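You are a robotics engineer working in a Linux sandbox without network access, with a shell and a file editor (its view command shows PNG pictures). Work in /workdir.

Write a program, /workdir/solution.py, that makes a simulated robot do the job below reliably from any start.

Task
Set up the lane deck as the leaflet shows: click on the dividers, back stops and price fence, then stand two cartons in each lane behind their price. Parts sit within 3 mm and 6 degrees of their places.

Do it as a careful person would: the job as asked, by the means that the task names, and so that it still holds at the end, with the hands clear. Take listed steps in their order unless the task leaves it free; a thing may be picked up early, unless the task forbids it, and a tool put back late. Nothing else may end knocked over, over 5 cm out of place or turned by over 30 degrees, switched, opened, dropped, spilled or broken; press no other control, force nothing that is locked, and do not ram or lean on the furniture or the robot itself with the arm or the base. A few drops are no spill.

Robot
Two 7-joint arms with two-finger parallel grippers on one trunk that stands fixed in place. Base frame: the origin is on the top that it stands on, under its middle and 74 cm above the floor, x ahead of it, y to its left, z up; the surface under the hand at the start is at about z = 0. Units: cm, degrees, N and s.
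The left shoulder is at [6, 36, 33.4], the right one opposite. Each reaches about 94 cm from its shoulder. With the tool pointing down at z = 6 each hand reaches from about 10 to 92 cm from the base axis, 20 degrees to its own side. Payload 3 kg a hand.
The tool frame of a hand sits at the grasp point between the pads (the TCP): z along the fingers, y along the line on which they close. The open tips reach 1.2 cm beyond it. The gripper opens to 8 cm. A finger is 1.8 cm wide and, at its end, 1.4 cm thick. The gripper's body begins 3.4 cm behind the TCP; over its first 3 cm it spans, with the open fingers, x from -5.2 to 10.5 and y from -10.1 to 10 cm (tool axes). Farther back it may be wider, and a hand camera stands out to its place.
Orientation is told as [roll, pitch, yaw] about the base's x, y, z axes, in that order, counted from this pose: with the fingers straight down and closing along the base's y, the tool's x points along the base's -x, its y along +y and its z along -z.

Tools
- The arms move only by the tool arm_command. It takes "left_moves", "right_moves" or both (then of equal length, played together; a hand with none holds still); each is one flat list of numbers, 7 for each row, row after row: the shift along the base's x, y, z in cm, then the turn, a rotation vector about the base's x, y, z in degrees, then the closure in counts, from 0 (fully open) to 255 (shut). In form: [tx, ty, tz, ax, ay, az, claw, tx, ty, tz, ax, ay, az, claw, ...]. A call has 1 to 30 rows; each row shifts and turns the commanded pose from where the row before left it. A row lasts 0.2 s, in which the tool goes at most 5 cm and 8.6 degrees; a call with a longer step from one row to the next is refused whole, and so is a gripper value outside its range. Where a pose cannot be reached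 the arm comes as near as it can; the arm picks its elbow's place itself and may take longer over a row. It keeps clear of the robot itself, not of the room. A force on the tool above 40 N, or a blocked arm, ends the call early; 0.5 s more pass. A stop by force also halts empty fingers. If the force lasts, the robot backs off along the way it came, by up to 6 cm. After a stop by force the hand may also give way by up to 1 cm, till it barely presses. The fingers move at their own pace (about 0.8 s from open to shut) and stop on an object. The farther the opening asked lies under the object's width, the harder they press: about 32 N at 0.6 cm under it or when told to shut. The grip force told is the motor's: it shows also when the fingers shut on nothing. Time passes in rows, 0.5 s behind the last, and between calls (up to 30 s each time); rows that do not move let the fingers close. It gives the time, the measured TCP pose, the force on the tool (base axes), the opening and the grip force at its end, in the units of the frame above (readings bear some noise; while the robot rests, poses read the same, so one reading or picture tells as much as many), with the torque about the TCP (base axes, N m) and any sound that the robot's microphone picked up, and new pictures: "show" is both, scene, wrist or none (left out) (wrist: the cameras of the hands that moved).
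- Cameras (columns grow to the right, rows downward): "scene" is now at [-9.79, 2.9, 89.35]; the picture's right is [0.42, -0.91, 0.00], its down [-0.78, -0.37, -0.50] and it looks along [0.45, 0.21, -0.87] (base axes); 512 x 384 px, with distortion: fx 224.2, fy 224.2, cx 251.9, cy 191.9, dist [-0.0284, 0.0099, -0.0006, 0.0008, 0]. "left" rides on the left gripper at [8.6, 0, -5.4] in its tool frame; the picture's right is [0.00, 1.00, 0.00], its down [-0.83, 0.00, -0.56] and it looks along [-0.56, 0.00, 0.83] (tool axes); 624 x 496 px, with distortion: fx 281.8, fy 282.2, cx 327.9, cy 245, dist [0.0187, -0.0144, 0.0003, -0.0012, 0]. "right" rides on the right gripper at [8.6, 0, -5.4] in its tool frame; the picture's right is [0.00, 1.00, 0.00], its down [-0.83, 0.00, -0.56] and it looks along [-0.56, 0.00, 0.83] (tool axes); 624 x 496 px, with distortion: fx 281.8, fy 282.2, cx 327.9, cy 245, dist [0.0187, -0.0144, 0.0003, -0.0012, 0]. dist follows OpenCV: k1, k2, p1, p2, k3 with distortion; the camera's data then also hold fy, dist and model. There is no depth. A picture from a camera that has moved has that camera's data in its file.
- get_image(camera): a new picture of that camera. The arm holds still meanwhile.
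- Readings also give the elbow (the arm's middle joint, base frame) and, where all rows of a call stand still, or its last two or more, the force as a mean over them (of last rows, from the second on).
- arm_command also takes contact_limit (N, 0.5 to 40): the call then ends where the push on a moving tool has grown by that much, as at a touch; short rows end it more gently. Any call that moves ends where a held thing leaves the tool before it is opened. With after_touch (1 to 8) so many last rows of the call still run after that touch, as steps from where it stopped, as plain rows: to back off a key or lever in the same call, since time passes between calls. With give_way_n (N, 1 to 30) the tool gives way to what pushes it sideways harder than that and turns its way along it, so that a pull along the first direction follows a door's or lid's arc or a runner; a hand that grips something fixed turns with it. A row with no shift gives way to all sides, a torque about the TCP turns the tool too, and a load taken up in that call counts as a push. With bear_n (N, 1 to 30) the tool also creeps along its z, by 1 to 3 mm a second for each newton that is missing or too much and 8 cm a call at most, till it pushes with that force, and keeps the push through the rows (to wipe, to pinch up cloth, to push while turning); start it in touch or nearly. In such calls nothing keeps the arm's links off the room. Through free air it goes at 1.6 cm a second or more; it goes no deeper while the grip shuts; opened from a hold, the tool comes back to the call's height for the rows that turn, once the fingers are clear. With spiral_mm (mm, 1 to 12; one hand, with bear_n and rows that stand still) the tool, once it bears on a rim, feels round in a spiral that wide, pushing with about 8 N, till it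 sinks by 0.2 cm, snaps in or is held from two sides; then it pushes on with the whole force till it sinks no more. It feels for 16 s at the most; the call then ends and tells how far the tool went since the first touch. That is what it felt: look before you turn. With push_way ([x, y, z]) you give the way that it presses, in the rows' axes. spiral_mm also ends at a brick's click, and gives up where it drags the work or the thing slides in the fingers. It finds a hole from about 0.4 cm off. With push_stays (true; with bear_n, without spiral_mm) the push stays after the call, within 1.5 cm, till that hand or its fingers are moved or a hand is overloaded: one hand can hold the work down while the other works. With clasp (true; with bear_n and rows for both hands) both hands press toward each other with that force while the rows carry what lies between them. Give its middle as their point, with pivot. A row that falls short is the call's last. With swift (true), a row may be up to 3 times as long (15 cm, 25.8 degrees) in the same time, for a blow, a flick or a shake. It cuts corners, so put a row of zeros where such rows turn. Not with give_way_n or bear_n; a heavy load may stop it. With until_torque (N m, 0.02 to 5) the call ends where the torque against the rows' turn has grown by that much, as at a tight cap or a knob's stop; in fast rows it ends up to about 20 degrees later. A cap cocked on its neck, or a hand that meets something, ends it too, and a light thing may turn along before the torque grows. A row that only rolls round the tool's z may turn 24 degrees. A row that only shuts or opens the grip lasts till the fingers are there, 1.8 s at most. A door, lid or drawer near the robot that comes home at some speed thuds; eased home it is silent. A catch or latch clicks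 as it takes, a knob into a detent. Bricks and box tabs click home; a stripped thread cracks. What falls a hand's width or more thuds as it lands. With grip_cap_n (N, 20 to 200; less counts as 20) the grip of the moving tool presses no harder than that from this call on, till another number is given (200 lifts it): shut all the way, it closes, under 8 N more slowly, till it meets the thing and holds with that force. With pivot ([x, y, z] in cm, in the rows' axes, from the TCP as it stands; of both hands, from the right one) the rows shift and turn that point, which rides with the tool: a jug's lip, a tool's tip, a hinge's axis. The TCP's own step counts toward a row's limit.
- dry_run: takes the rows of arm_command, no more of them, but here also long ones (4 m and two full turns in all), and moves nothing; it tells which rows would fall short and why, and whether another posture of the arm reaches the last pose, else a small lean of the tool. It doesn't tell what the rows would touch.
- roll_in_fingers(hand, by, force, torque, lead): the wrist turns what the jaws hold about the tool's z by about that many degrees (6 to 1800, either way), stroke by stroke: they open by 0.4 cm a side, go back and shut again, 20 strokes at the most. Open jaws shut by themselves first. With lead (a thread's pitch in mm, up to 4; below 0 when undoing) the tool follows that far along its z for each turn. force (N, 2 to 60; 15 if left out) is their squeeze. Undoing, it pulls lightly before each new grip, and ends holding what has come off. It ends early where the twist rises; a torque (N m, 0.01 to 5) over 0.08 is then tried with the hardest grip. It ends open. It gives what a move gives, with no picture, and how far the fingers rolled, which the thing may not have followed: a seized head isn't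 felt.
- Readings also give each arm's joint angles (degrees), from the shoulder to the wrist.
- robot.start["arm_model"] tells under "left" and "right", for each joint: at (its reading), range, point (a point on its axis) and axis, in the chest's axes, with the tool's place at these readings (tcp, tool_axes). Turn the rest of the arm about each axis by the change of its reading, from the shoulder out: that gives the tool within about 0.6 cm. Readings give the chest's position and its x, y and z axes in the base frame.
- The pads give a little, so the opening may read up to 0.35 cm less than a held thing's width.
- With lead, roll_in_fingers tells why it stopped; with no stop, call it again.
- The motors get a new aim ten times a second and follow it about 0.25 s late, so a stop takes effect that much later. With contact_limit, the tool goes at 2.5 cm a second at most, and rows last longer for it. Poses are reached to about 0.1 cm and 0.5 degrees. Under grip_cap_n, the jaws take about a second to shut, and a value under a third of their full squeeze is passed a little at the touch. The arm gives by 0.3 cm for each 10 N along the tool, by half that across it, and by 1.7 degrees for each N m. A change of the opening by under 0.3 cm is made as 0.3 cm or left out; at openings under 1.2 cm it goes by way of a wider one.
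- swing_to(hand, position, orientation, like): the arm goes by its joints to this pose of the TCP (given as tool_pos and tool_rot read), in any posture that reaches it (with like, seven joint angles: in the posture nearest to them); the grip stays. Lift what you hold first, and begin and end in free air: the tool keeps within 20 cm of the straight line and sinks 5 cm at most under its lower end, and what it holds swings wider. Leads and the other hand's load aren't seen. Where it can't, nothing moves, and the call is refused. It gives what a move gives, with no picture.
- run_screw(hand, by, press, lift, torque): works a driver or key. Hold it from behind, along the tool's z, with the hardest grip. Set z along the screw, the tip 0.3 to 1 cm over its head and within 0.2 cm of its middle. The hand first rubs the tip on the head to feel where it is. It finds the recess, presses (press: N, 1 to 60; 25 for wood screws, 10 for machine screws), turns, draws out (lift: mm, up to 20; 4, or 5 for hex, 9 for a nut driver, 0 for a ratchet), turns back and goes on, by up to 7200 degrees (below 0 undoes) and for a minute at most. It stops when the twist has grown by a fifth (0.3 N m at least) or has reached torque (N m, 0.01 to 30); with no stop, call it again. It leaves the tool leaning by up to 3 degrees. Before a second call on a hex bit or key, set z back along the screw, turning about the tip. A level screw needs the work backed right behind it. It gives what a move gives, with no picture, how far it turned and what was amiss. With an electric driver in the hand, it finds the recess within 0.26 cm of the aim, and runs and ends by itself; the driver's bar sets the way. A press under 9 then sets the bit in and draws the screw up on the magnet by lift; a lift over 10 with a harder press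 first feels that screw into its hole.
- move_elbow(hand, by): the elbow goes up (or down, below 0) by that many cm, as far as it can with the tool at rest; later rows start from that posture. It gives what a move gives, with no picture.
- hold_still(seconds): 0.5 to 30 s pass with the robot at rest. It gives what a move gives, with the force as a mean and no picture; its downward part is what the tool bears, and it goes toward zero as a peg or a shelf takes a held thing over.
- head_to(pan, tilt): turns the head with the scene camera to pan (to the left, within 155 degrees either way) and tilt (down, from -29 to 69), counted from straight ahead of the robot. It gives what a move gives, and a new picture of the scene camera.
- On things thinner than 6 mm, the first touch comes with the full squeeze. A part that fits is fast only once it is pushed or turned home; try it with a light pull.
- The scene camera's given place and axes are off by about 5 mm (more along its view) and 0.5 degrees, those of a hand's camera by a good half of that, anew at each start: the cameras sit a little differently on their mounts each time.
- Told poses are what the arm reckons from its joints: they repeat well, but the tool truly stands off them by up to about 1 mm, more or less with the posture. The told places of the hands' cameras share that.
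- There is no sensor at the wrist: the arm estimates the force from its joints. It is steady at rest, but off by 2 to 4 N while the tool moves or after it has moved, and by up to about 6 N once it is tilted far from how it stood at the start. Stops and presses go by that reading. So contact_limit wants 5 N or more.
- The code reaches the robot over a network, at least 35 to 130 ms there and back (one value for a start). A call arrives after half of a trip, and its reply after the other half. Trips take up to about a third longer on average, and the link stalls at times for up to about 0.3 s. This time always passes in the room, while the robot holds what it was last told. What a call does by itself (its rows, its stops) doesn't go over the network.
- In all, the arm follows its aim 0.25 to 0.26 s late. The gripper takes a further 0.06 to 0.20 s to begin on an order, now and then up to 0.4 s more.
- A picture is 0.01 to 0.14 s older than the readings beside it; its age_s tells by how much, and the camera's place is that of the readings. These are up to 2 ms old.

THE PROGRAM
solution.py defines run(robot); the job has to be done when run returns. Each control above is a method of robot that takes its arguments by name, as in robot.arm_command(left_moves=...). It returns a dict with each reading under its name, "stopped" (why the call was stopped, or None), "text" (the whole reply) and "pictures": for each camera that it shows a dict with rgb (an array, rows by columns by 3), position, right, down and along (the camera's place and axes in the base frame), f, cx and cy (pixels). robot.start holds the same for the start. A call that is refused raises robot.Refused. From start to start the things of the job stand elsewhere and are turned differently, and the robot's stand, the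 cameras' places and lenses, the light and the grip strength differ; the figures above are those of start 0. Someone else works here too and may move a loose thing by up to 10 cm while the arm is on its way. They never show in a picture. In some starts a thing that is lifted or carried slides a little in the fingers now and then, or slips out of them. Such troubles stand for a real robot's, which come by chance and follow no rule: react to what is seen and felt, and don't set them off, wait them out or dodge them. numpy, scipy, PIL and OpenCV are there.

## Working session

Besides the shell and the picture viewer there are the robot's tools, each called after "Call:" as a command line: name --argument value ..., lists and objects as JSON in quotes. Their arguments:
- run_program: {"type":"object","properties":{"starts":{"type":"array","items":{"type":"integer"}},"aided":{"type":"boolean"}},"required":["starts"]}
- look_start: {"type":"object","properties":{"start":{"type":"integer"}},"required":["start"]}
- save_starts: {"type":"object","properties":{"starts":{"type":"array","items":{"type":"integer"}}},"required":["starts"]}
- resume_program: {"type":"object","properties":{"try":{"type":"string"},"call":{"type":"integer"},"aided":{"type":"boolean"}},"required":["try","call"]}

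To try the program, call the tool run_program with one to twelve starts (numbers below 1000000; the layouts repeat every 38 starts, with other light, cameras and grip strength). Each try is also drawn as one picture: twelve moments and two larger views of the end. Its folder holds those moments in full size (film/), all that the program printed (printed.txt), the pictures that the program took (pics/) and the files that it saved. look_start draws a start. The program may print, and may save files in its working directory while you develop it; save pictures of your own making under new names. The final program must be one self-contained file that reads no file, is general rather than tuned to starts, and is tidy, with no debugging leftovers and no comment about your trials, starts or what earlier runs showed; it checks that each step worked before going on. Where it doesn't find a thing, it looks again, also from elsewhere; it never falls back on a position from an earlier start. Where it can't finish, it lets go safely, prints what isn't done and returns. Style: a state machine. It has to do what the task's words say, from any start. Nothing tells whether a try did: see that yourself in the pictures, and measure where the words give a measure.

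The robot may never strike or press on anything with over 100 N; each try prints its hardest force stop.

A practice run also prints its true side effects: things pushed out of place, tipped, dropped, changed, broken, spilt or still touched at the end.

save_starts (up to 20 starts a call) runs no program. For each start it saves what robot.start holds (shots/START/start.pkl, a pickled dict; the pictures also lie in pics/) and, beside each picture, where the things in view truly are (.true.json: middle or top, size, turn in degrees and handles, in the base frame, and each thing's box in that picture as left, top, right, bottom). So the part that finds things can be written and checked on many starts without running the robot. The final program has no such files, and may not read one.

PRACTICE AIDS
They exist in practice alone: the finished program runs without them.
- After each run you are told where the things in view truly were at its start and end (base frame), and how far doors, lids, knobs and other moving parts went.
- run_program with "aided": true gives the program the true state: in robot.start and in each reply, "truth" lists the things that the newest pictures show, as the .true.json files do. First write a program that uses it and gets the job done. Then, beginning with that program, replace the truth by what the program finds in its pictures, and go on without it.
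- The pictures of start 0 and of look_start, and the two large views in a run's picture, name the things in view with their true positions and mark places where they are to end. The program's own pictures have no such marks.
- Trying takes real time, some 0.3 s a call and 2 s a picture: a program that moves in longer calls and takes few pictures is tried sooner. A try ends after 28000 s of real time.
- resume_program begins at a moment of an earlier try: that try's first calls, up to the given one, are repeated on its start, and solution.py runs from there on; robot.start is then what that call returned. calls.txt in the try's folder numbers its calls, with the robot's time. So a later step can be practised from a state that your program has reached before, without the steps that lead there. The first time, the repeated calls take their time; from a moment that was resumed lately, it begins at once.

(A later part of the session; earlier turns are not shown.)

```bash
cd /workdir && cat src/c_sight.py
```

```text
# ---------------------------------------------------------------------------------------- seeing the parts

RED, PURPLE, TEAL, ORANGE, PALE, DARK, YELLOW, GROUND = range(8)
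TABLE_TINT = np.float32([1.05, 1.0, 0.9])
ON_TABLE = np.array([1.0, 1.0, 0.002, 0.02, 0.02, 10.0])
ANYHOW = np.array([1.0, 1.0, 1.0, 15.0, 15.0, 15.0])


def ramp(values, none, full):
    return np.clip((values - none) / (full - none), 0, 1)


def table_colour(views, deck):
    """The colour that the table has for one camera, taken round the deck."""
    points = moved(deck, grid(np.r_[-16:-10, 9:18], np.arange(-20, 20), [0]).reshape(-1, 3))
    return np.median(np.concatenate([sample(view.rgb, pixels)[sample(view.free, pixels) > 0.9]
                                     for view in views for pixels in [view.project(points)]]), axis=0)


def classify(view, table):
    """Gives the view its maps of the colour classes and of lightness and tint, all relative to the table."""
    def tones(image):
        red, green, blue = cv2.split(np.log(image))
        return np.log(image.mean(-1)), blue - red, green - (red + blue) / 2

    relative = np.float32(view.rgb / table)
    hue = cv2.cvtColor(blur(relative, 0.8) * TABLE_TINT, cv2.COLOR_RGB2HSV)[..., 0]
    light, blue, green = tones(blur(relative, 0.8) + 0.04)

    def near(middle, width):
        return ramp(np.abs(wrap(hue - middle)), width + 4, width - 2)

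    tinted = np.maximum(ramp(np.abs(green + 0.02), 0.08, 0.16), ramp(blue, -0.2, -0.35))
    plain = (1 - tinted) * ramp(view.rgb.max(-1), 254, 248)
    dark = ramp(light - 2.2 * blue.clip(0, 0.27), -0.85, -1.15) * ramp(blue + 0.1 * light, 0.38, 0.3)
    pale = ramp(blue, 0.07, 0.12) * ramp(blue + 0.05 * light, 0.27, 0.22) * ramp(light, -1.1, -0.85)
    view.classes = np.float32(cv2.merge([
        near(-4, 15) * tinted, near(272, 26) * tinted, near(182, 16) * tinted, near(23, 11) * tinted,
        plain * pale, plain * dark, near(57, 10) * ramp(blue, -0.4, -0.9), plain * (1 - np.maximum(pale, dark))]))
    view.tones = cv2.merge(tones(blur(relative, 0.6) + 0.15))


class Kind:
    """What parts of one sort look like and how they may lie."""

    def __init__(self, name, shape, colour, tips, reversible, count):
        self.name, self.shape, self.colour, self.reversible, self.count = name, shape, colour, reversible, count
        self.rests = [self.resting(spin(*tip)) for tip in [(0, 0, 0), *tips]]
        self.paint = np.full(len(shape.faces), colour)
        self.own = np.float32(np.arange(8) == colour)
        if colour < PALE:
            self.own[PALE] = 0.6
        if colour == YELLOW:
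            self.own[:PALE] = 0.6
            _, y, z = shape.faces[:, 0].T
            for lane, middle in enumerate(LANE_Y):
                self.paint[(shape.faces[:, 1, 0] < -0.9) & (np.abs(y - middle) < 3.3) & (np.abs(z - 1.7) < 1.2)] = lane

    def resting(self, tip):
        """The pose, with this turn, in which the part lies on the level 0 with its middle over the origin."""
        return shift(*-moved(tip, self.shape.middle)[:2], -moved(tip, self.shape.corners)[:, 2].min()) @ tip

    def twins(self, frame):
        """The poses that look and serve the same as this one."""
        return [frame, frame @ spin(z=180)] if self.reversible else [frame]


DIVIDER = Kind('divider', DIVIDER_SHAPE, PALE, [(102, 0, 0)], True, 5)
STOP = Kind('back stop', STOP_SHAPE, DARK, [(0, -90, 0), (90, 0, 0), (-90, 0, 0), (0, 115, 0)], False, 4)
FENCE = Kind('price fence', FENCE_SHAPE, YELLOW, [(0, -90, 0), (0, 117, 0)], False, 1)
CARTONS = [Kind(f'{name} carton', shape, lane, [(0, 90, 0), (90, 0, 0)], True, 2)
           for lane, ((name, _, _), shape) in enumerate(zip(LANES, CARTON_SHAPES))]
KINDS = [*CARTONS, STOP, FENCE, DIVIDER]
LEAFLET = Kind('leaflet', Shape(prism([(0, 0), (19.3, 0), (9.65, 26.5)], 21)), PALE, [], False, 1)
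LEAFLET.shape.boxes = np.array([spin(y=20) @ box(-0.6, 9, -21.6, 21.6, -3, 28.8), box(9, 20, -21.6, 21.6, 0, 27)])
ARM_FOOT = Kind("arm's foot", Shape(block(-16, 8.3, 9, 14)), PALE, [], False, 2)
HEAD_POLE = Kind("head's pole", Shape(block(-6, 6, 6, 2), block(-3.5, 3.5, 3.5, 85)), DARK, [], False, 1)


class Thing:
    """One part, with its pose and, once it has been put there, its place."""

    def __init__(self, kind, frame):
        self.kind, self.frame, self.place = kind, frame, None

    @property
    def middle(self):
        return moved(self.frame, self.kind.shape.middle)

    @property
    def boxes(self):
        return self.frame @ self.kind.shape.boxes

    def is_at(self, frame, distance, angle):
        return any(np.less(apart(twin, frame), (distance, angle)).all() for twin in self.kind.twins(self.frame))

    def overlaps(self, others, share=0.04):
        """Whether more than this share of the thing would lie inside one of the others."""
        inner = moved(self.frame, self.kind.shape.faces[:, 0] - 0.12 * self.kind.shape.faces[:, 1])
        return any((other.kind.shape.depth(moved(inverse(other.frame), inner)) > 0).mean() > share for other in others
                   if np.linalg.norm(self.middle - other.middle) < self.kind.shape.radius + other.kind.shape.radius)


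def in_sight(view, points, things):
    """Which of the points the view shows, hidden by neither the hand nor the things."""
    seen = sample(view.free, view.project(points)) > 0.9
    rays = points - view.eye
    for thing in things:
        offset = thing.middle - view.eye
        near = seen & (np.linalg.norm(np.cross(unit(rays), offset), axis=1) < thing.kind.shape.radius)
        if near.any():
            seen[near] = thing.kind.shape.hit(thing.frame, view.eye, rays[near]) > 0.998
    return seen


def visible_edges(thing, view, others):
    """Points on the thing's edges that the view shows, the normals there in the picture, and which are outline."""
    edges = thing.kind.shape.edges @ thing.frame[:3, :3].T
    edges[:, 0] += thing.frame[:3, 3]
    facing = ((view.eye - edges[:, :1]) * edges[:, 2:]).sum(-1) > 0
    keep = facing.any(1)
    keep[keep] = in_sight(view, edges[keep, 0], [thing, *others])
    points, along, first, second = edges[keep].transpose(1, 0, 2)
    pixels = view.project(points)
    normals = unit(view.project(points + 0.05 * along) - pixels)[:, ::-1] * (1, -1)
    normals *= np.where(((view.project(points + 0.05 * (first + second)) - pixels) * normals).sum(1) < 0, -1, 1)[:, None]
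    outline = np.isinf(thing.kind.shape.hit(thing.frame, view.eye, view.rays(pixels + 1.2 * normals)))
    return points, normals, outline & ~facing[keep].all(1)


def match_edges(thing, view, others, reach, fine):
    """Looks across each edge for the change of colour class or, if fine, of colour."""
    points, normals, outline = visible_edges(thing, view, others)
    if not fine:
        points, normals = points[outline], normals[outline]
    pixels = view.project(points)
    span = max(2.0, reach * view.focal[0] / np.linalg.norm(thing.middle - view.eye))
    offsets = np.arange(-math.ceil(span) - 2, math.ceil(span) + 2.1, 0.5)
    across = pixels[:, None] + offsets[:, None] * normals[:, None]
    if fine:
        sideways = 1.2 * normals[:, None, ::-1] * (1, -1)
        tones = sum(sample(view.tones, across + side * sideways) for side in (-1, 0, 1)) / 3
        change = np.linalg.norm(tones[:, 2:] - tones[:, :-2], axis=-1) / 0.05
    else:
        own = sample(view.classes, across) @ thing.kind.own
        change = (own[:, :-2] - own[:, 2:]) / 0.2
    change *= sample(view.free, across[:, 1:-1]) > 0.9
    before, peak, after = change[:, :-2], change[:, 1:-1], change[:, 2:]
    offsets = offsets[2:-2]
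    liked = np.sqrt(np.maximum(peak, 0)) * ((peak > before) & (peak >= after)) * np.exp(-(offsets / span) ** 2)
    at = np.arange(len(points)), liked.argmax(1)
    exact = offsets[at[1]] + 0.25 * (after - before)[at] / np.maximum((2 * peak - before - after)[at], 1e-6)
    weights = ramp(peak[at], 0.3, 1.5) * (liked[at] > 0)
    return points, normals, np.clip(exact, -span - 1, span + 1), weights, span


def refine(thing, views, others, spread=ON_TABLE, basis=None, stages=((0.6, 0), (0.4, 0), (0.25, 0), (0.15, 1), (0.1, 1), (0.1, 1))):
    """The thing moved so that its edges fall on those in the views; spread is its freedom in the basis' axes."""
    basis = shift(*thing.middle) if basis is None else basis
    start, step = inverse(basis) @ thing.frame, np.zeros(6)
    fitted = Thing(thing.kind, thing.frame)
    for reach, fine in stages:
        slopes, misses, weights, scales = [], [], [], []
        for view in views:
            points, normals, offsets, weight, span = match_edges(fitted, view, others, reach, fine)
            local = moved(inverse(basis), points)
            slopes.append(np.transpose([((view.project(moved(basis @ nudge(small), local)) - view.project(points))
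                                         * normals).sum(1) * 100 for small in np.eye(6) / 100]))
            misses.append(offsets)
            weights.append(weight)
            scales.append(np.full(len(weight), 0.6 if fine else span / 3))
        slopes, misses, weights, scales = map(np.concatenate, (slopes, misses, weights, scales))
        change = np.zeros(6)
        for loosened in (3, 2, 1, 1):
            trust = weights / (1 + ((misses - slopes @ change) / scales / loosened) ** 2) / (3 * scales) ** 2
            change = np.linalg.solve(slopes.T * trust @ slopes + np.diag(spread ** -2), slopes.T * trust @ misses - step / spread ** 2)
        step += change
        fitted.frame = basis @ nudge(step) @ start
    return fitted


def agreement(thing, views, others):
    """How well the views bear the thing out (1 at best), and how much of it they show (1: a whole view)."""
    kind, total, shown = thing.kind, 0.0, 0.0
    alike = [other for other in others if other.kind.colour == kind.colour]
    points, normals = moved(thing.frame, kind.shape.faces[:, 0]), kind.shape.faces[:, 1] @ thing.frame[:3, :3].T
    for view in views:
        area = (unit(view.eye - points) * normals).sum(1)
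        seen = area > 0
        seen[seen] = in_sight(view, points[seen], [thing, *others])
        if seen.sum() < 10:
            continue
        classes = sample(view.classes, view.project(points[seen]))
        colour = classes[np.arange(len(classes)), kind.paint[seen]] + classes[:, PALE] * (0.6 if kind.colour != PALE and kind.colour != DARK else 0)
        inside = np.average(np.minimum(colour, 1) - classes[:, GROUND], weights=area[seen])
        rim, outward, outline = visible_edges(thing, view, others)
        outline[outline] = in_sight(view, view.eye + 2 * (rim[outline] - view.eye), alike)
        pixels, outward = view.project(rim[outline]), 1.8 * outward[outline]
        drop = (sample(view.classes, pixels - outward) - sample(view.classes, pixels + outward)) @ kind.own
        share = area[seen].sum() / area[area > 0].sum()
        total += share * (inside + (ramp(drop, 0.1, 0.5).mean() if len(drop) else 0)) / 2
        shown += share
    return total / max(shown, 1e-6), shown


def best_views(thing, views, count=5):
    """The nearest views that have the thing in them."""
    corners = moved(thing.frame, thing.kind.shape.corners)
    worth = [sample(view.free, view.project(corners)).mean() ** 2 / np.linalg.norm(view.eye - thing.middle) for view in views]
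    return [views[at] for at in np.argsort(worth)[::-1][:count] if worth[at] > 0]


class Volume:
    """For each cell over a piece of the table, what colour the views give it."""

    CELL = np.array([0.35, 0.35, 0.7])

    def __init__(self, views, deck, low, high, known):
        self.frame = deck @ shift(*low, self.CELL[2] / 2)
        counts = np.ceil(np.r_[np.subtract(high, low), 10] / self.CELL).astype(int)
        cells = moved(self.frame, grid(*map(np.arange, counts)) * self.CELL)
        self.classes, seen = np.zeros((*counts, 8), np.float32), np.zeros(counts, np.float32)
        for view in views:
            free = view.free.copy()
            for thing in known:
                for piece in thing.kind.shape.pieces:
                    view.fill(free, moved(thing.frame, piece), 0)
            pixels = view.project(cells)
            self.classes += sample(view.classes * free[..., None], pixels)
            seen += sample(free, pixels)
        self.classes /= (seen + 0.5)[..., None]

    def guesses(self, kind, levels, count, known):
        """The poses in which the kind best fills cells of its colour and leaves those round it free."""
        own = self.classes @ kind.own
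        fill = own - 2 * self.classes[..., GROUND]
        core = self.classes[..., kind.colour] - 2 * self.classes[..., GROUND]
        cells = np.argwhere(cv2.dilate(core[..., :8].max(-1), np.ones((7, 7))) > 0.2)
        pad = math.ceil((kind.shape.radius + 1) / self.CELL[0]) + 1
        fill, own = (np.pad(field, ((pad, pad), (pad, pad), (0, 8))) for field in (fill, np.maximum(fill, 0)))
        strides = np.array(fill.strides) // fill.itemsize
        starts = (cells + pad) @ strides[:2]
        faces = kind.shape.faces[np.linspace(0, len(kind.shape.faces) - 1, 70).astype(int)]
        found = []
        for rest, level in itertools.product(kind.rests, levels if len(cells) else ()):
            for yaw in np.arange(0, 360 if not kind.reversible or abs(rest[2, 1]) > 0.5 else 180, min(10, 28 / kind.shape.radius)):
                frame = shift(z=level) @ spin(z=yaw) @ rest
                inner, outer = (np.round((moved(frame, faces[:, 0] + depth * faces[:, 1]) - (0, 0, self.CELL[2] / 2)) / self.CELL)
                                .astype(int) for depth in (-0.12, 0.9))
                inner[:, 2] = inner[:, 2].clip(0)
                score = (fill.ravel()[starts[:, None] + inner @ strides].mean(1)
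                         - 0.8 * own.ravel()[starts[:, None] + outer[outer[:, 2] >= 0] @ strides].mean(1))
                for _ in range(kind.count + 1):
                    at = score.argmax()
                    found.append((score[at], self.frame @ shift(*cells[at] * self.CELL[:2], -self.CELL[2] / 2) @ frame))
                    score[np.abs(cells - cells[at]).max(1) < 6] = -9
        kept = []
        for score, frame in sorted(found, key=lambda guess: -guess[0]):
            if score < 0.05 or len(kept) == count:
                break
            guess = Thing(kind, frame)
            if not any(guess.is_at(other.frame, 1.5, 25) for other in kept) and not guess.overlaps(known, 0.2):
                kept.append(guess)
        return kept


def search(kind, volume, views, known, wanted, levels=(0,)):
    """Up to so many things of the kind, beyond the known ones, that the views bear out."""
    guesses = []
    for guess in volume.guesses(kind, levels, 5 * wanted + 7, known):
        near = best_views(guess, views)
        guess = refine(guess, near, known, stages=((0.6, 0), (0.4, 0), (0.25, 0)))
        guesses.append((agreement(guess, near, known)[0], guess))
    found = []
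    for score, guess in sorted(guesses, key=lambda pair: -pair[0]):
        if len(found) < wanted and score > 0.45 and not guess.overlaps(known + found):
            found.append(guess)
    return found


def find_leaflet(views, deck):
    """The pose of the middle of the leaflet's front foot: a pale strip with bare table before and beside it."""
    cell = 0.5
    points = grid(np.arange(10, 42, cell), np.arange(-46, 46, cell), [0])[:, :, 0]
    ground = [sample(view.classes[..., GROUND] * view.free, view.project(moved(deck, points))) for view in views]
    covered = 1 - np.sort(ground, axis=0)[-2]
    patch = grid(np.arange(-9, 9.1, cell), np.arange(-26, 26.1, cell), [0])[:, :, 0]
    best, found = 0.5, None
    for yaw in range(-20, 21):
        x, y, _ = moved(spin(z=-yaw), patch).transpose(2, 0, 1)
        strip, around = (x > 0) & (np.abs(y) < 21), (np.abs(x) < 2.5) & (np.abs(y) < 23.5)
        weights = (strip & around) / (strip & around).sum() - (~strip & around) / (~strip & around).sum()
        match = cv2.matchTemplate(covered, np.float32(weights), cv2.TM_CCORR)
        at = np.unravel_index(match.argmax(), match.shape)
        if match[at] > best:
            best, found = match[at], deck @ shift(*points[at[0] + len(x) // 2, at[1] + x.shape[1] // 2]) @ spin(z=yaw)
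    return found


def find_clutter(views, deck, things):
    """Boxes over what stands to the right of the parts: the room through which no view shows the table."""
    xs, ys = np.arange(-28, 40, 4), np.arange(-46, -70, -1)
    points = moved(deck, grid(np.arange(-30, 38), ys, [7])[:, :, 0])
    ground, seen = np.zeros((2,) + points.shape[:2], bool)
    for view in views:
        shown = in_sight(view, points.reshape(-1, 3), things).reshape(seen.shape)
        ground |= shown & (sample(view.classes[..., GROUND], view.project(points)) > 0.6)
        seen |= shown
    filled = cv2.erode(np.uint8(seen & ~ground), np.ones((2, 2))).reshape(len(xs), 4, -1).any(1)
    filled[:, -1] = True
    return [deck @ box(x - 2, x + 2, -130, ys[row.argmax()] + 1, 0, 20) for x, row in zip(xs, filled)]


def deck_offset(view, deck, things):
    """The small shift that brings the deck to where this view shows its free studs."""
    clear = np.all([in_sight(view, moved(deck, STUDS + corner), things) for corner in CUBE * (0.6, 0.6, 0.3) + (0, 0, 0.4)], axis=0)
    studs, pixels = find_studs(view, deck, STUDS[clear], 0.3)
    if len(studs) < 3:
        return np.eye(4)
    points = moved(deck, studs)
    pivot = shift(*points.mean(0))

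    def offset(step):
        return pivot @ nudge(step) @ inverse(pivot)

    def errors(step):
        return np.r_[(view.project(moved(offset(step), points)) - pixels).ravel(), step * (4, 4, 4, 8, 8, 6)]

    return offset(least_squares(errors, np.zeros(6), loss='soft_l1', f_scale=0.5).x)
```

```bash
cd /workdir && cat src/d_arm.py src/e_plan.py
```

```text
# ---------------------------------------------------------------------------------------- the arms

TOOL_DOWN = np.diag([-1.0, 1.0, -1.0, 1.0])
CAMERA_ON_TOOL = pose((8.6, 0, -5.4), unit(np.array([[0, 1, 0], [-0.83, 0, -0.56], [-0.56, 0, 0.83]])).T)
FULL_OPENING = 8.0
HAND_BODY = np.array([
    box(-2.1, 2.1, -10.4, 10.4, -10.3, -3.3),       # palm
    box(-5.4, 3.3, -2.0, 2.0, -10.3, -4.2),         # block beside the palm
    box(7.3, 11.5, -2.4, 2.4, -8.5, -4.4),          # camera
    box(2.0, 8.0, -1.2, 1.2, -10.3, -6.0),          # its stalk
    box(-5.5, 5.5, -5.5, 5.5, -29.0, -10.3)])       # flange and wrist


def finger_boxes(opening):
    half = opening / 2
    return np.array([box(-wide, wide, side * (half + inner), side * (half + outer), *span)
                     for side in (1, -1)
                     for wide, inner, outer, span in ((0.9, 0.0, 1.45, (0.0, 1.25)), (1.0, 0.0, 1.85, (-1.0, 0.0)),
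                                                      (1.1, 0.1, 2.6, (-3.4, -1.0)))])


def hand_boxes(opening):
    return np.concatenate([finger_boxes(opening), HAND_BODY])


def tool_pose(position, roll_pitch_yaw):
    return pose(position, Rotation.from_euler('xyz', roll_pitch_yaw, degrees=True).as_matrix()) @ TOOL_DOWN


def yaw_and_lean(tools):
    """Splits tool orientations into a turn about the vertical and a lean (rotation vector) before it."""
    quaternion = Rotation.from_matrix((tools @ TOOL_DOWN)[..., :3, :3]).as_quat()
    yaw = 2 * np.degrees(np.arctan2(quaternion[..., 2], quaternion[..., 3]))
    upright = Rotation.from_rotvec(np.multiply.outer(yaw, (0, 0, 1)), degrees=True)
    return yaw, (upright.inv() * Rotation.from_quat(quaternion)).as_rotvec(degrees=True)


class Chain:
    """The kinematics of one arm."""

    def __init__(self, model, start):
        chest = pose(start['chest position'], np.array(start['chest axes']).T)
        self.zero, self.limits = np.array(model['at']), np.array(model['range'])
        self.points = moved(chest, model['point'])
        self.axes = unit(np.array(model['axis']) @ chest[:3, :3].T)
        self.tool = chest @ pose(model['tcp'], np.array(model['tool_axes']).T)
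        self.shoulder = self.points[0]
        self.sense = np.sign(self.axes[0, 2])

    def forward(self, joints):
        """The tool's pose and the joints' points and axes, for rows of joint angles."""
        angles = np.radians(joints - self.zero)[..., None, None]
        turn, place = np.eye(3), np.zeros((len(joints), 3))
        points, axes = [], []
        for index, (point, axis) in enumerate(zip(self.points, self.axes)):
            cross = np.cross(np.eye(3), axis)
            points.append(place + turn @ point)
            turn = turn @ (np.eye(3) + np.sin(angles[:, index]) * cross + (1 - np.cos(angles[:, index])) * (cross @ cross))
            place = points[-1] - turn @ point
            axes.append(turn @ axis)
        frames = np.tile(np.eye(4), (len(joints), 1, 1))
        frames[:, :3, :3], frames[:, :3, 3] = turn, place
        return frames @ self.tool, np.stack(points, 1), np.stack(axes, 1)

    def bearing(self, tools):
        """The direction from the shoulder to the wrist."""
        wrist = tools[..., :3, 3] - 20 * tools[..., :3, 2] - self.shoulder
        return np.degrees(np.arctan2(wrist[..., 1], wrist[..., 0]))

    def solve(self, tools, seeds=None):
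        """Joint angles with the elbow up for these poses, and the strain of each (inf: out of reach)."""
        tools = np.asarray(tools)
        low, high = self.limits[:, 0] + 4, self.limits[:, 1] - 4
        if seeds is None:
            bearing = self.bearing(tools)
            seeds = np.tile([0.0, 15, 0, 120, 0, 45, 0], (len(tools), 1))
            seeds[:, 0] = self.sense * bearing
            seeds[:, 6] = wrap(self.sense * (bearing - yaw_and_lean(tools)[0]), self.limits[6].mean())
        joints = np.clip(seeds, low, high)
        for iteration in range(36):
            reached, points, axes = self.forward(joints)
            turn = Rotation.from_matrix(tools[:, :3, :3] @ reached[:, :3, :3].transpose(0, 2, 1)).as_rotvec()
            error = np.c_[tools[:, :3, 3] - reached[:, :3, 3], 20 * turn]
            jacobian = np.concatenate([np.cross(axes, reached[:, None, :3, 3] - points), 20 * axes], 2)
            jacobian = np.radians(jacobian.transpose(0, 2, 1))
            pull = 0.5 * (np.clip(joints, low + 6, high - 6) - joints)
            pull[:, 2] -= 0.08 * joints[:, 2]
            pull *= iteration < 30
            rest = error[..., None] - jacobian @ pull[..., None]
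            gram = jacobian @ jacobian.transpose(0, 2, 1) + 3e-4 * np.eye(6)
            step = pull + (jacobian.transpose(0, 2, 1) @ np.linalg.solve(gram, rest))[..., 0]
            joints = np.clip(joints + step / np.maximum(1, np.abs(step).max(1, keepdims=True) / 15), low, high)
        margin = np.minimum(joints - low, high - joints)
        margin[:, 3] = np.minimum(2 * margin[:, 3], joints[:, 3] - 35)
        drop = np.maximum(0, self.shoulder[2] + 12 - points[:, 3, 2])
        strain = (np.maximum(0, 1 - margin / 20) ** 2).sum(1) * 3 + (joints[:, 2] / 45) ** 2 + (drop / 8) ** 2
        return joints, np.where((np.linalg.norm(error, axis=1) < 0.05) & (margin[:, 3] >= 0), strain, np.inf)

    def link_boxes(self, joints):
        """Boxes round the upper arm, the forearm and the wrist."""
        _, points, axes = self.forward(joints)
        wrist_end = points[:, 6] + axes[:, 6] * ((points[:, 5] - points[:, 6]) * axes[:, 6]).sum(1, keepdims=True)
        links = ((points[:, 1], points[:, 3], axes[:, 3], 8.0), (points[:, 3], points[:, 4], axes[:, 3], 8.5),
                 (points[:, 5], wrist_end, axes[:, 5], 6.0))
        boxes = np.tile(np.eye(4), (len(joints), len(links), 1, 1))
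        for index, (first, second, across, radius) in enumerate(links):
            along = unit(second - first)
            columns = ((second - first) / 2 + 5.5 * along, radius * across, radius * np.cross(along, across))
            boxes[:, index, :3] = np.stack(columns + ((first + second) / 2,), axis=2)
        return boxes

    def sweep(self, first, second, first_joints, second_joints):
        """Poses from one to the other, round the shoulder and the way that the wrist can turn."""
        ends = np.array([first, second])
        yaw, lean = yaw_and_lean(ends)
        yaw = wrap(yaw, self.bearing(ends) - self.sense * np.array([first_joints[6], second_joints[6]]))
        way = np.linspace(*ends[:, :3, 3], 400) - self.shoulder
        radius = np.hypot(way[:, :1], way[:, 1:2])
        way[:, :2] *= np.maximum(1, np.linspace(*np.minimum(radius[[0, -1]], 38), 400) / radius)
        gone = np.r_[0, np.cumsum(np.linalg.norm(np.diff(way, axis=0), axis=1) + 1e-9)]
        turns = np.c_[yaw, lean]
        count = math.ceil(max(gone[-1] / 3.8, np.linalg.norm(turns[1] - turns[0]) / 7.5, 1))
        places = np.transpose([np.interp(np.linspace(0, gone[-1], count + 1), gone, column) for column in way.T])
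        return [shift(*self.shoulder + place) @ spin(z=turn[0]) @ spin(*turn[1:]) @ TOOL_DOWN
                for place, turn in zip(places, np.linspace(*turns, count + 1))][1:]


def raised(frame, height):
    return shift(z=height) @ frame


def line(first, second, pace=3.8):
    """Poses on the straight way from one to the other, one for each row."""
    step = step_between(first, second)
    length, angle = apart(first, second)
    count = math.ceil(max(length / pace, angle / (2 * pace)) - 1e-3)
    return [pose(first[:3, 3] + share * step[:3], (spin(*share * step[3:]) @ first)[:3, :3])
            for share in np.linspace(0, 1, count + 1)[1:]]


class Arm:
    """One arm with its gripper and its camera."""

    def __init__(self, robot, name, readings):
        self.robot, self.name, self.readings = robot, name, readings
        self.chain = Chain(robot.start['arm_model'][name], robot.start)
        self.side = np.sign(self.chain.shoulder[1])
        self.rest = tool_pose(self.chain.shoulder + (6, 38 * self.side, 6), (0, 0, 70 * self.side))
        self.aim, self.claw = self.tool, 0
        self.mount, self.table = np.eye(4), None

    def read(self, what):
        return np.array(self.readings[f'{self.name}_{what}'], float)

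    @property
    def tool(self):
        return tool_pose(self.read('tool_pos'), self.read('tool_rot'))

    @property
    def joints(self):
        return self.read('joint angles')

    @property
    def opening(self):
        return float(self.read('gripper_width'))

    def boxes(self):
        return np.concatenate([self.tool @ hand_boxes(self.opening), self.chain.link_boxes(self.joints[None])[0]])

    def rows(self, path):
        return [value for a, b in zip([self.aim, *path], path) for value in (*step_between(a, b).tolist(), self.claw)]

    def send(self, path, **options):
        reply = self.robot.arm_command(**{f'{self.name}_moves': self.rows(path)}, **options)
        self.readings.update(reply)
        self.aim = self.tool if reply['stopped'] else path[-1]
        return reply

    def follow(self, path, **options):
        """Goes along the poses through free air; false if the arm was stopped on the way."""
        for at in range(0, len(path), 30):
            if self.send(path[at:at + 30], **options)['stopped']:
                return False
            # What the arm stands off its aim is made up for in the next rows; small misses would only make it hunt.
            distance, angle = apart(self.aim, self.tool)
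            self.aim = pose((self.tool if distance > 0.07 else self.aim)[:3, 3], (self.tool if angle > 0.55 else self.aim)[:3, :3])
        return True

    def go(self, target, pace=3.8, **options):
        return self.follow(line(self.aim, target, pace), **options)

    def can_follow(self, path):
        corners = np.unique(np.linspace(0, len(path) - 1, 30).round().astype(int))
        try:
            reply = self.robot.dry_run(**{f'{self.name}_moves': self.rows([path[at] for at in corners])})
        except self.robot.Refused:
            return False
        return 'every row is in reach' in reply['text']

    def set_opening(self, opening):
        """Sets the opening that the fingers go to with the next rows."""
        self.claw = int(np.clip(round(255 * (1 - opening / FULL_OPENING)), 0, 255))

    def move_fingers(self, opening):
        self.set_opening(opening)
        self.send([self.aim])

    def press(self, home):
        """Pushes down on the pose, harder and harder; true once a snap is heard."""
        self.send(line(self.aim, raised(home, 0.3), 0.2))
        heard = False
        if self.tool[2, 3] - home[2, 3] > 0.48:
            reply = self.send([self.aim] * 3, bear_n=20, spiral_mm=4, push_way=[0, 0, -1])
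            self.aim, heard = self.tool, 'snap' in str(reply.get('heard'))
        for depth in (0.8, 0.16, 0.16, 0.16):
            if heard or self.tool[2, 3] - home[2, 3] > 0.48:
                break
            heard = 'snap' in str(self.send(line(self.aim, raised(self.aim, -depth), 0.16)).get('heard'))
        if heard:
            self.send([shift(z=self.tool[2, 3] - self.aim[2, 3]) @ self.aim])
        return heard

    def straighten(self):
        """Brings the elbow back over the hand."""
        joints = self.chain.solve([self.tool], self.joints[None])[0][0]
        if np.abs(joints - self.joints).max() > 15:
            try:
                self.readings.update(self.robot.swing_to(
                    hand=self.name, position=self.read('tool_pos').tolist(), orientation=self.read('tool_rot').tolist(),
                    like=joints.tolist()))
                self.aim = self.tool
            except self.robot.Refused:
                print(f'the {self.name} elbow stays where it is')

    def picture(self):
        picture = self.robot.get_image(camera=self.name)['pictures'][self.name]
        view = View(picture, self.mount, self.tool @ hand_boxes(self.opening)[:7])
        if self.table is not None:
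            classify(view, self.table)
        return view


# ---------------------------------------------------------------------------------------- planning

X, Y, Z = np.eye(3)
TABLE_BOX = box(-60, 140, -130, 130, -5, 0)
WALL_BOX = box(39, 60, -130, 100, 0, 150)
APPROACH = 5.0


class Grip:
    """A way to hold a part: the tool's pose in the part's frame, and the openings that go with it."""

    def __init__(self, tool, width, cost):
        self.tool, self.width, self.cost = tool, width, cost
        self.before, self.after = max(width + 1.3, 2.0), max(width + 0.7, 1.4)
        self.hand_before, self.hand_after = hand_boxes(self.before), hand_boxes(self.after)


def grips(kind, across, width, points, leans=range(-45, 46, 15), towards=-Z):
    """Grips that close along one axis at points (x, y, z, cost), leaning about that axis."""
    found = []
    for (*point, cost), lean, closing in itertools.product(points, leans, (across, -across)):
        fingers = moved(spin(*lean * across), towards)
        tool = pose(point, np.array([np.cross(closing, fingers), closing, fingers]).T)
        found.append(Grip(tool, width, cost + (lean / 30) ** 2))
    gaps = clearance([grip.tool @ grip.hand_after for grip in found], kind.shape.boxes)
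    return [grip for grip, gap in zip(found, gaps) if gap > 0.1]


GRIPS = {
    DIVIDER: grips(DIVIDER, Y, 0.3, [(x, 0, z, abs(x) / 2 + z - 3.1) for x in (0, -2, 2, -4, 4) for z in (3.1, 3.6, 4.1)]),
    STOP: grips(STOP, X, 0.4, [(-1.1, 0, 5.0, 0), (-1.1, 0, 5.5, 0.4)], range(-30, 31, 15))
    + grips(STOP, Y, 4.2, [(-1.1, 0, 5.4, 1.0), (-1.1, 0, 5.8, 1.4)]),
    FENCE: grips(FENCE, X, 0.3, [(-0.65, y, z, z - 2.9) for y in (-1.6, 1.6) for z in (2.9, 3.4)], range(-30, 31, 15))}
for carton, (_, depth, height) in zip(CARTONS, LANES):
    GRIPS[carton] = (grips(carton, Y, CARTON_WIDTH, [(0, 0, height - down, 1.3 - down) for down in (1.3, 0.7, 0.2)])
                     + grips(carton, X, depth, [(0, 0, height - down, 2.3 - down) for down in (1.3, 0.0)]))


class Place:
    """Where one part belongs."""

    def __init__(self, name, kind, frame):
        self.name, self.kind, self.frame = name, kind, frame


def leaflet_steps(deck):
    """The places, step by step as the leaflet has them; low cartons go first, to leave the fingers room."""
    def place(name, kind, x, y):
        return Place(name, kind, deck @ shift(x, y, DECK_TOP))

    def row(name, ahead):
        return [place(f'{name} {CARTONS[lane].name}', CARTONS[lane],
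                      LANE_FRONT + (ahead + 1) * LANE_PLAY / 3 + (ahead + 0.5) * LANES[lane][1], LANE_Y[lane])
                for lane in np.argsort([height for _, _, height in LANES])]

    return [[place(f'divider {at + 1}', DIVIDER, 0, y) for at, y in enumerate(DIVIDER_Y)][::-1],
            [place(f'back stop {at + 1}', STOP, x, y) for at, (x, y) in enumerate(zip(STOP_X, LANE_Y))][::-1],
            [place('price fence', FENCE, FENCE_X, 0)], row('rear', 1), row('front', 0)]


class Move:
    """One part's way, in one hand, to a goal: its place, or a spot on the table."""

    def __init__(self, arm, thing, grip, goal, place=None, cost=0.0):
        self.arm, self.thing, self.grip, self.goal, self.place, self.cost = arm, thing, grip, goal, place, cost
        self.hold = grip.tool
        self.tries = 0

    @property
    def body(self):
        """The boxes of the hand and its load, in the tool's frame."""
        return np.concatenate([hand_boxes(self.grip.width), inverse(self.hold) @ self.thing.kind.shape.boxes])


class Room:
    """What stands where, and the ways between."""

    def __init__(self, arms, deck):
        self.deck, self.things = deck, []
        self.fixtures = [Thing(HEAD_POLE, shift()), *(Thing(ARM_FOOT, shift(*arm.chain.shoulder[:2])) for arm in arms)]
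        self.columns = [shift(*arm.chain.shoulder[:2]) @ box(-7, 7, -7, 7, 0, 22) for arm in arms]
        self.clutter = [deck @ box(-25, 39, -55, 50, 0, 9), deck @ box(22, 39, -35, 35, 0, 27), deck @ box(-30, 39, -130, -55, 0, 20)]

    def others(self, thing=None):
        return [other for other in self.things + self.fixtures if other is not thing]

    def obstacles(self, without=None):
        return np.concatenate([[TABLE_BOX, self.deck @ WALL_BOX, self.deck @ DECK_BOX, *self.clutter, *self.columns],
                               *(other.boxes for other in self.others(without))])

    @staticmethod
    def reach_costs(arm, tools, hands, obstacles, margin=0.12):
        """What it costs the arm to come down to each of these poses with these hand boxes (inf: it can't)."""
        tools, hands = np.array(tools), np.array(hands)
        costs = np.zeros(len(tools))
        for height in (0, APPROACH):
            left = np.flatnonzero(np.isfinite(costs))
            gaps = clearance(raised(tools[left], height)[:, None] @ hands[left], obstacles, far=1.0)
            costs[left] += np.where(gaps > margin, 2 * (1 - gaps) ** 2, np.inf)
            left = np.flatnonzero(np.isfinite(costs))
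            if len(left):
                joints, strain = arm.chain.solve(raised(tools[left], height))
                gaps = clearance(arm.chain.link_boxes(joints)[:, 1:], obstacles, far=0.1)
                costs[left] += np.where(gaps > 0, strain / 2, np.inf)
        return costs

    @staticmethod
    def route(arm, start, goal, body, obstacles, margin, joints=None):
        """The lowest way up, across and down on which the boxes of the body keep the margin, or None."""
        def gaps(path):
            return clearance(np.array(path)[:, None] @ body, obstacles, far=margin + 0.1)

        least = min(0.3, gaps([start, goal]).min()) - 0.1
        for floor in np.arange(min(start[2, 3], goal[2, 3]), 50, 1.0):
            ends = [raised(end, max(0, floor - end[2, 3])) for end in (start, goal)]
            if gaps(ends).min() < margin:
                continue
            first = arm.chain.solve(ends[:1], None if joints is None else joints[None])[0][0]
            across = arm.chain.sweep(*ends, first, arm.chain.solve(ends[1:])[0][0])
            between = [pose((a[:3, 3] + b[:3, 3]) / 2, b[:3, :3]) for a, b in zip([ends[0], *across], across)]
            if gaps(across + between).min() < margin:
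                continue
            path = line(start, ends[0], 2.0) + across + line(ends[1], goal, 2.0)
            angles, strain = arm.chain.solve(path)
            if gaps(path).min() > least and np.isfinite(strain).all() and \
                    clearance(arm.chain.link_boxes(angles)[:, 1:], obstacles, far=0.1).min() > 0:
                return path
        return None

    def hover(self, move):
        """The tool's pose over the goal at which the load is still clear of all round it."""
        heights = np.arange(1.8, 14, 0.5)
        gaps = clearance([raised(move.goal, height) @ move.thing.kind.shape.boxes for height in heights], self.obstacles(move.thing))
        return raised(move.goal @ move.hold, heights[np.argmax(gaps > 1.0)])

    def moves(self, arms, thing, goals, place=None, goal_costs=0.0):
        """The moves that take the thing to one of the goals, the cheapest first."""
        obstacles, options, found = self.obstacles(thing), GRIPS[thing.kind], []
        for arm in arms:
            take = self.reach_costs(arm, [thing.frame @ grip.tool for grip in options], [grip.hand_before for grip in options], obstacles)
            take += [grip.cost for grip in options]
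            chosen = [at for at in np.argsort(take)[:max(12, 300 // len(goals))] if np.isfinite(take[at])]
            if chosen:
                put = self.reach_costs(arm, [goal @ options[at].tool for at in chosen for goal in goals],
                                       [options[at].hand_after for at in chosen for _ in goals], obstacles)
                costs = put.reshape(len(chosen), -1) + take[chosen, None] + goal_costs
                found += [Move(arm, thing, options[chosen[row]], goals[column], place, costs[row, column])
                          for row, column in np.argwhere(np.isfinite(costs))]
        return sorted(found, key=lambda move: move.cost)

    def spots(self, thing):
        """Poses in which the thing may stand on the free table, and how awkward each is."""
        spots = [(x, y, yaw) for x in (-14, -6, 2, 9, 15) for y in range(-42, 43, 6) for yaw in range(-180, 180, 45)]
        frames = np.array([self.deck @ shift(x, y) @ spin(z=yaw) for x, y, yaw in spots])
        gaps = clearance(frames[:, None] @ thing.kind.shape.boxes, self.obstacles(thing)[1:], far=6)
        costs = (np.linalg.norm(frames[:, :3, 3] - thing.middle, axis=1) / 20 + (6 - gaps) / 2
                 + np.abs(np.array(spots)[:, 2]) / 180 + [abs(y) / 30 for _, y, _ in spots])
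        best = [at for at in np.argsort(costs) if gaps[at] > 2][:120]
        return frames[best], costs[best]

    def sights(self, arm, target, distance, pitch, yaw):
        """Poses of the tool from which its camera looks at the target, those nearest the wish first."""
        options = grid(pitch + np.arange(-30, 31, 10), (-20, 0, 20), yaw + np.arange(-45, 46, 15)).reshape(-1, 3)
        tools = Rotation.from_euler('yxz', options, degrees=True).as_matrix()
        tools = np.array([pose(rotation=rotation) for rotation in tools]) @ TOOL_DOWN
        cameras = tools @ CAMERA_ON_TOOL
        tools[:, :3, 3] = target - distance * cameras[:, :3, :3] @ unit(np.array([0, -0.16, 1])) - cameras[:, :3, 3]
        costs = self.reach_costs(arm, tools, [hand_boxes(FULL_OPENING)] * len(tools), self.obstacles())
        costs += (((options - (pitch, 0, yaw)) / (15, 15, 25)) ** 2).sum(1)
        costs[clearance(tools[:, None] @ hand_boxes(FULL_OPENING), self.obstacles()) < 2.5] = np.inf
        return [tools[at] for at in np.argsort(costs)[:5] if np.isfinite(costs[at])]
```

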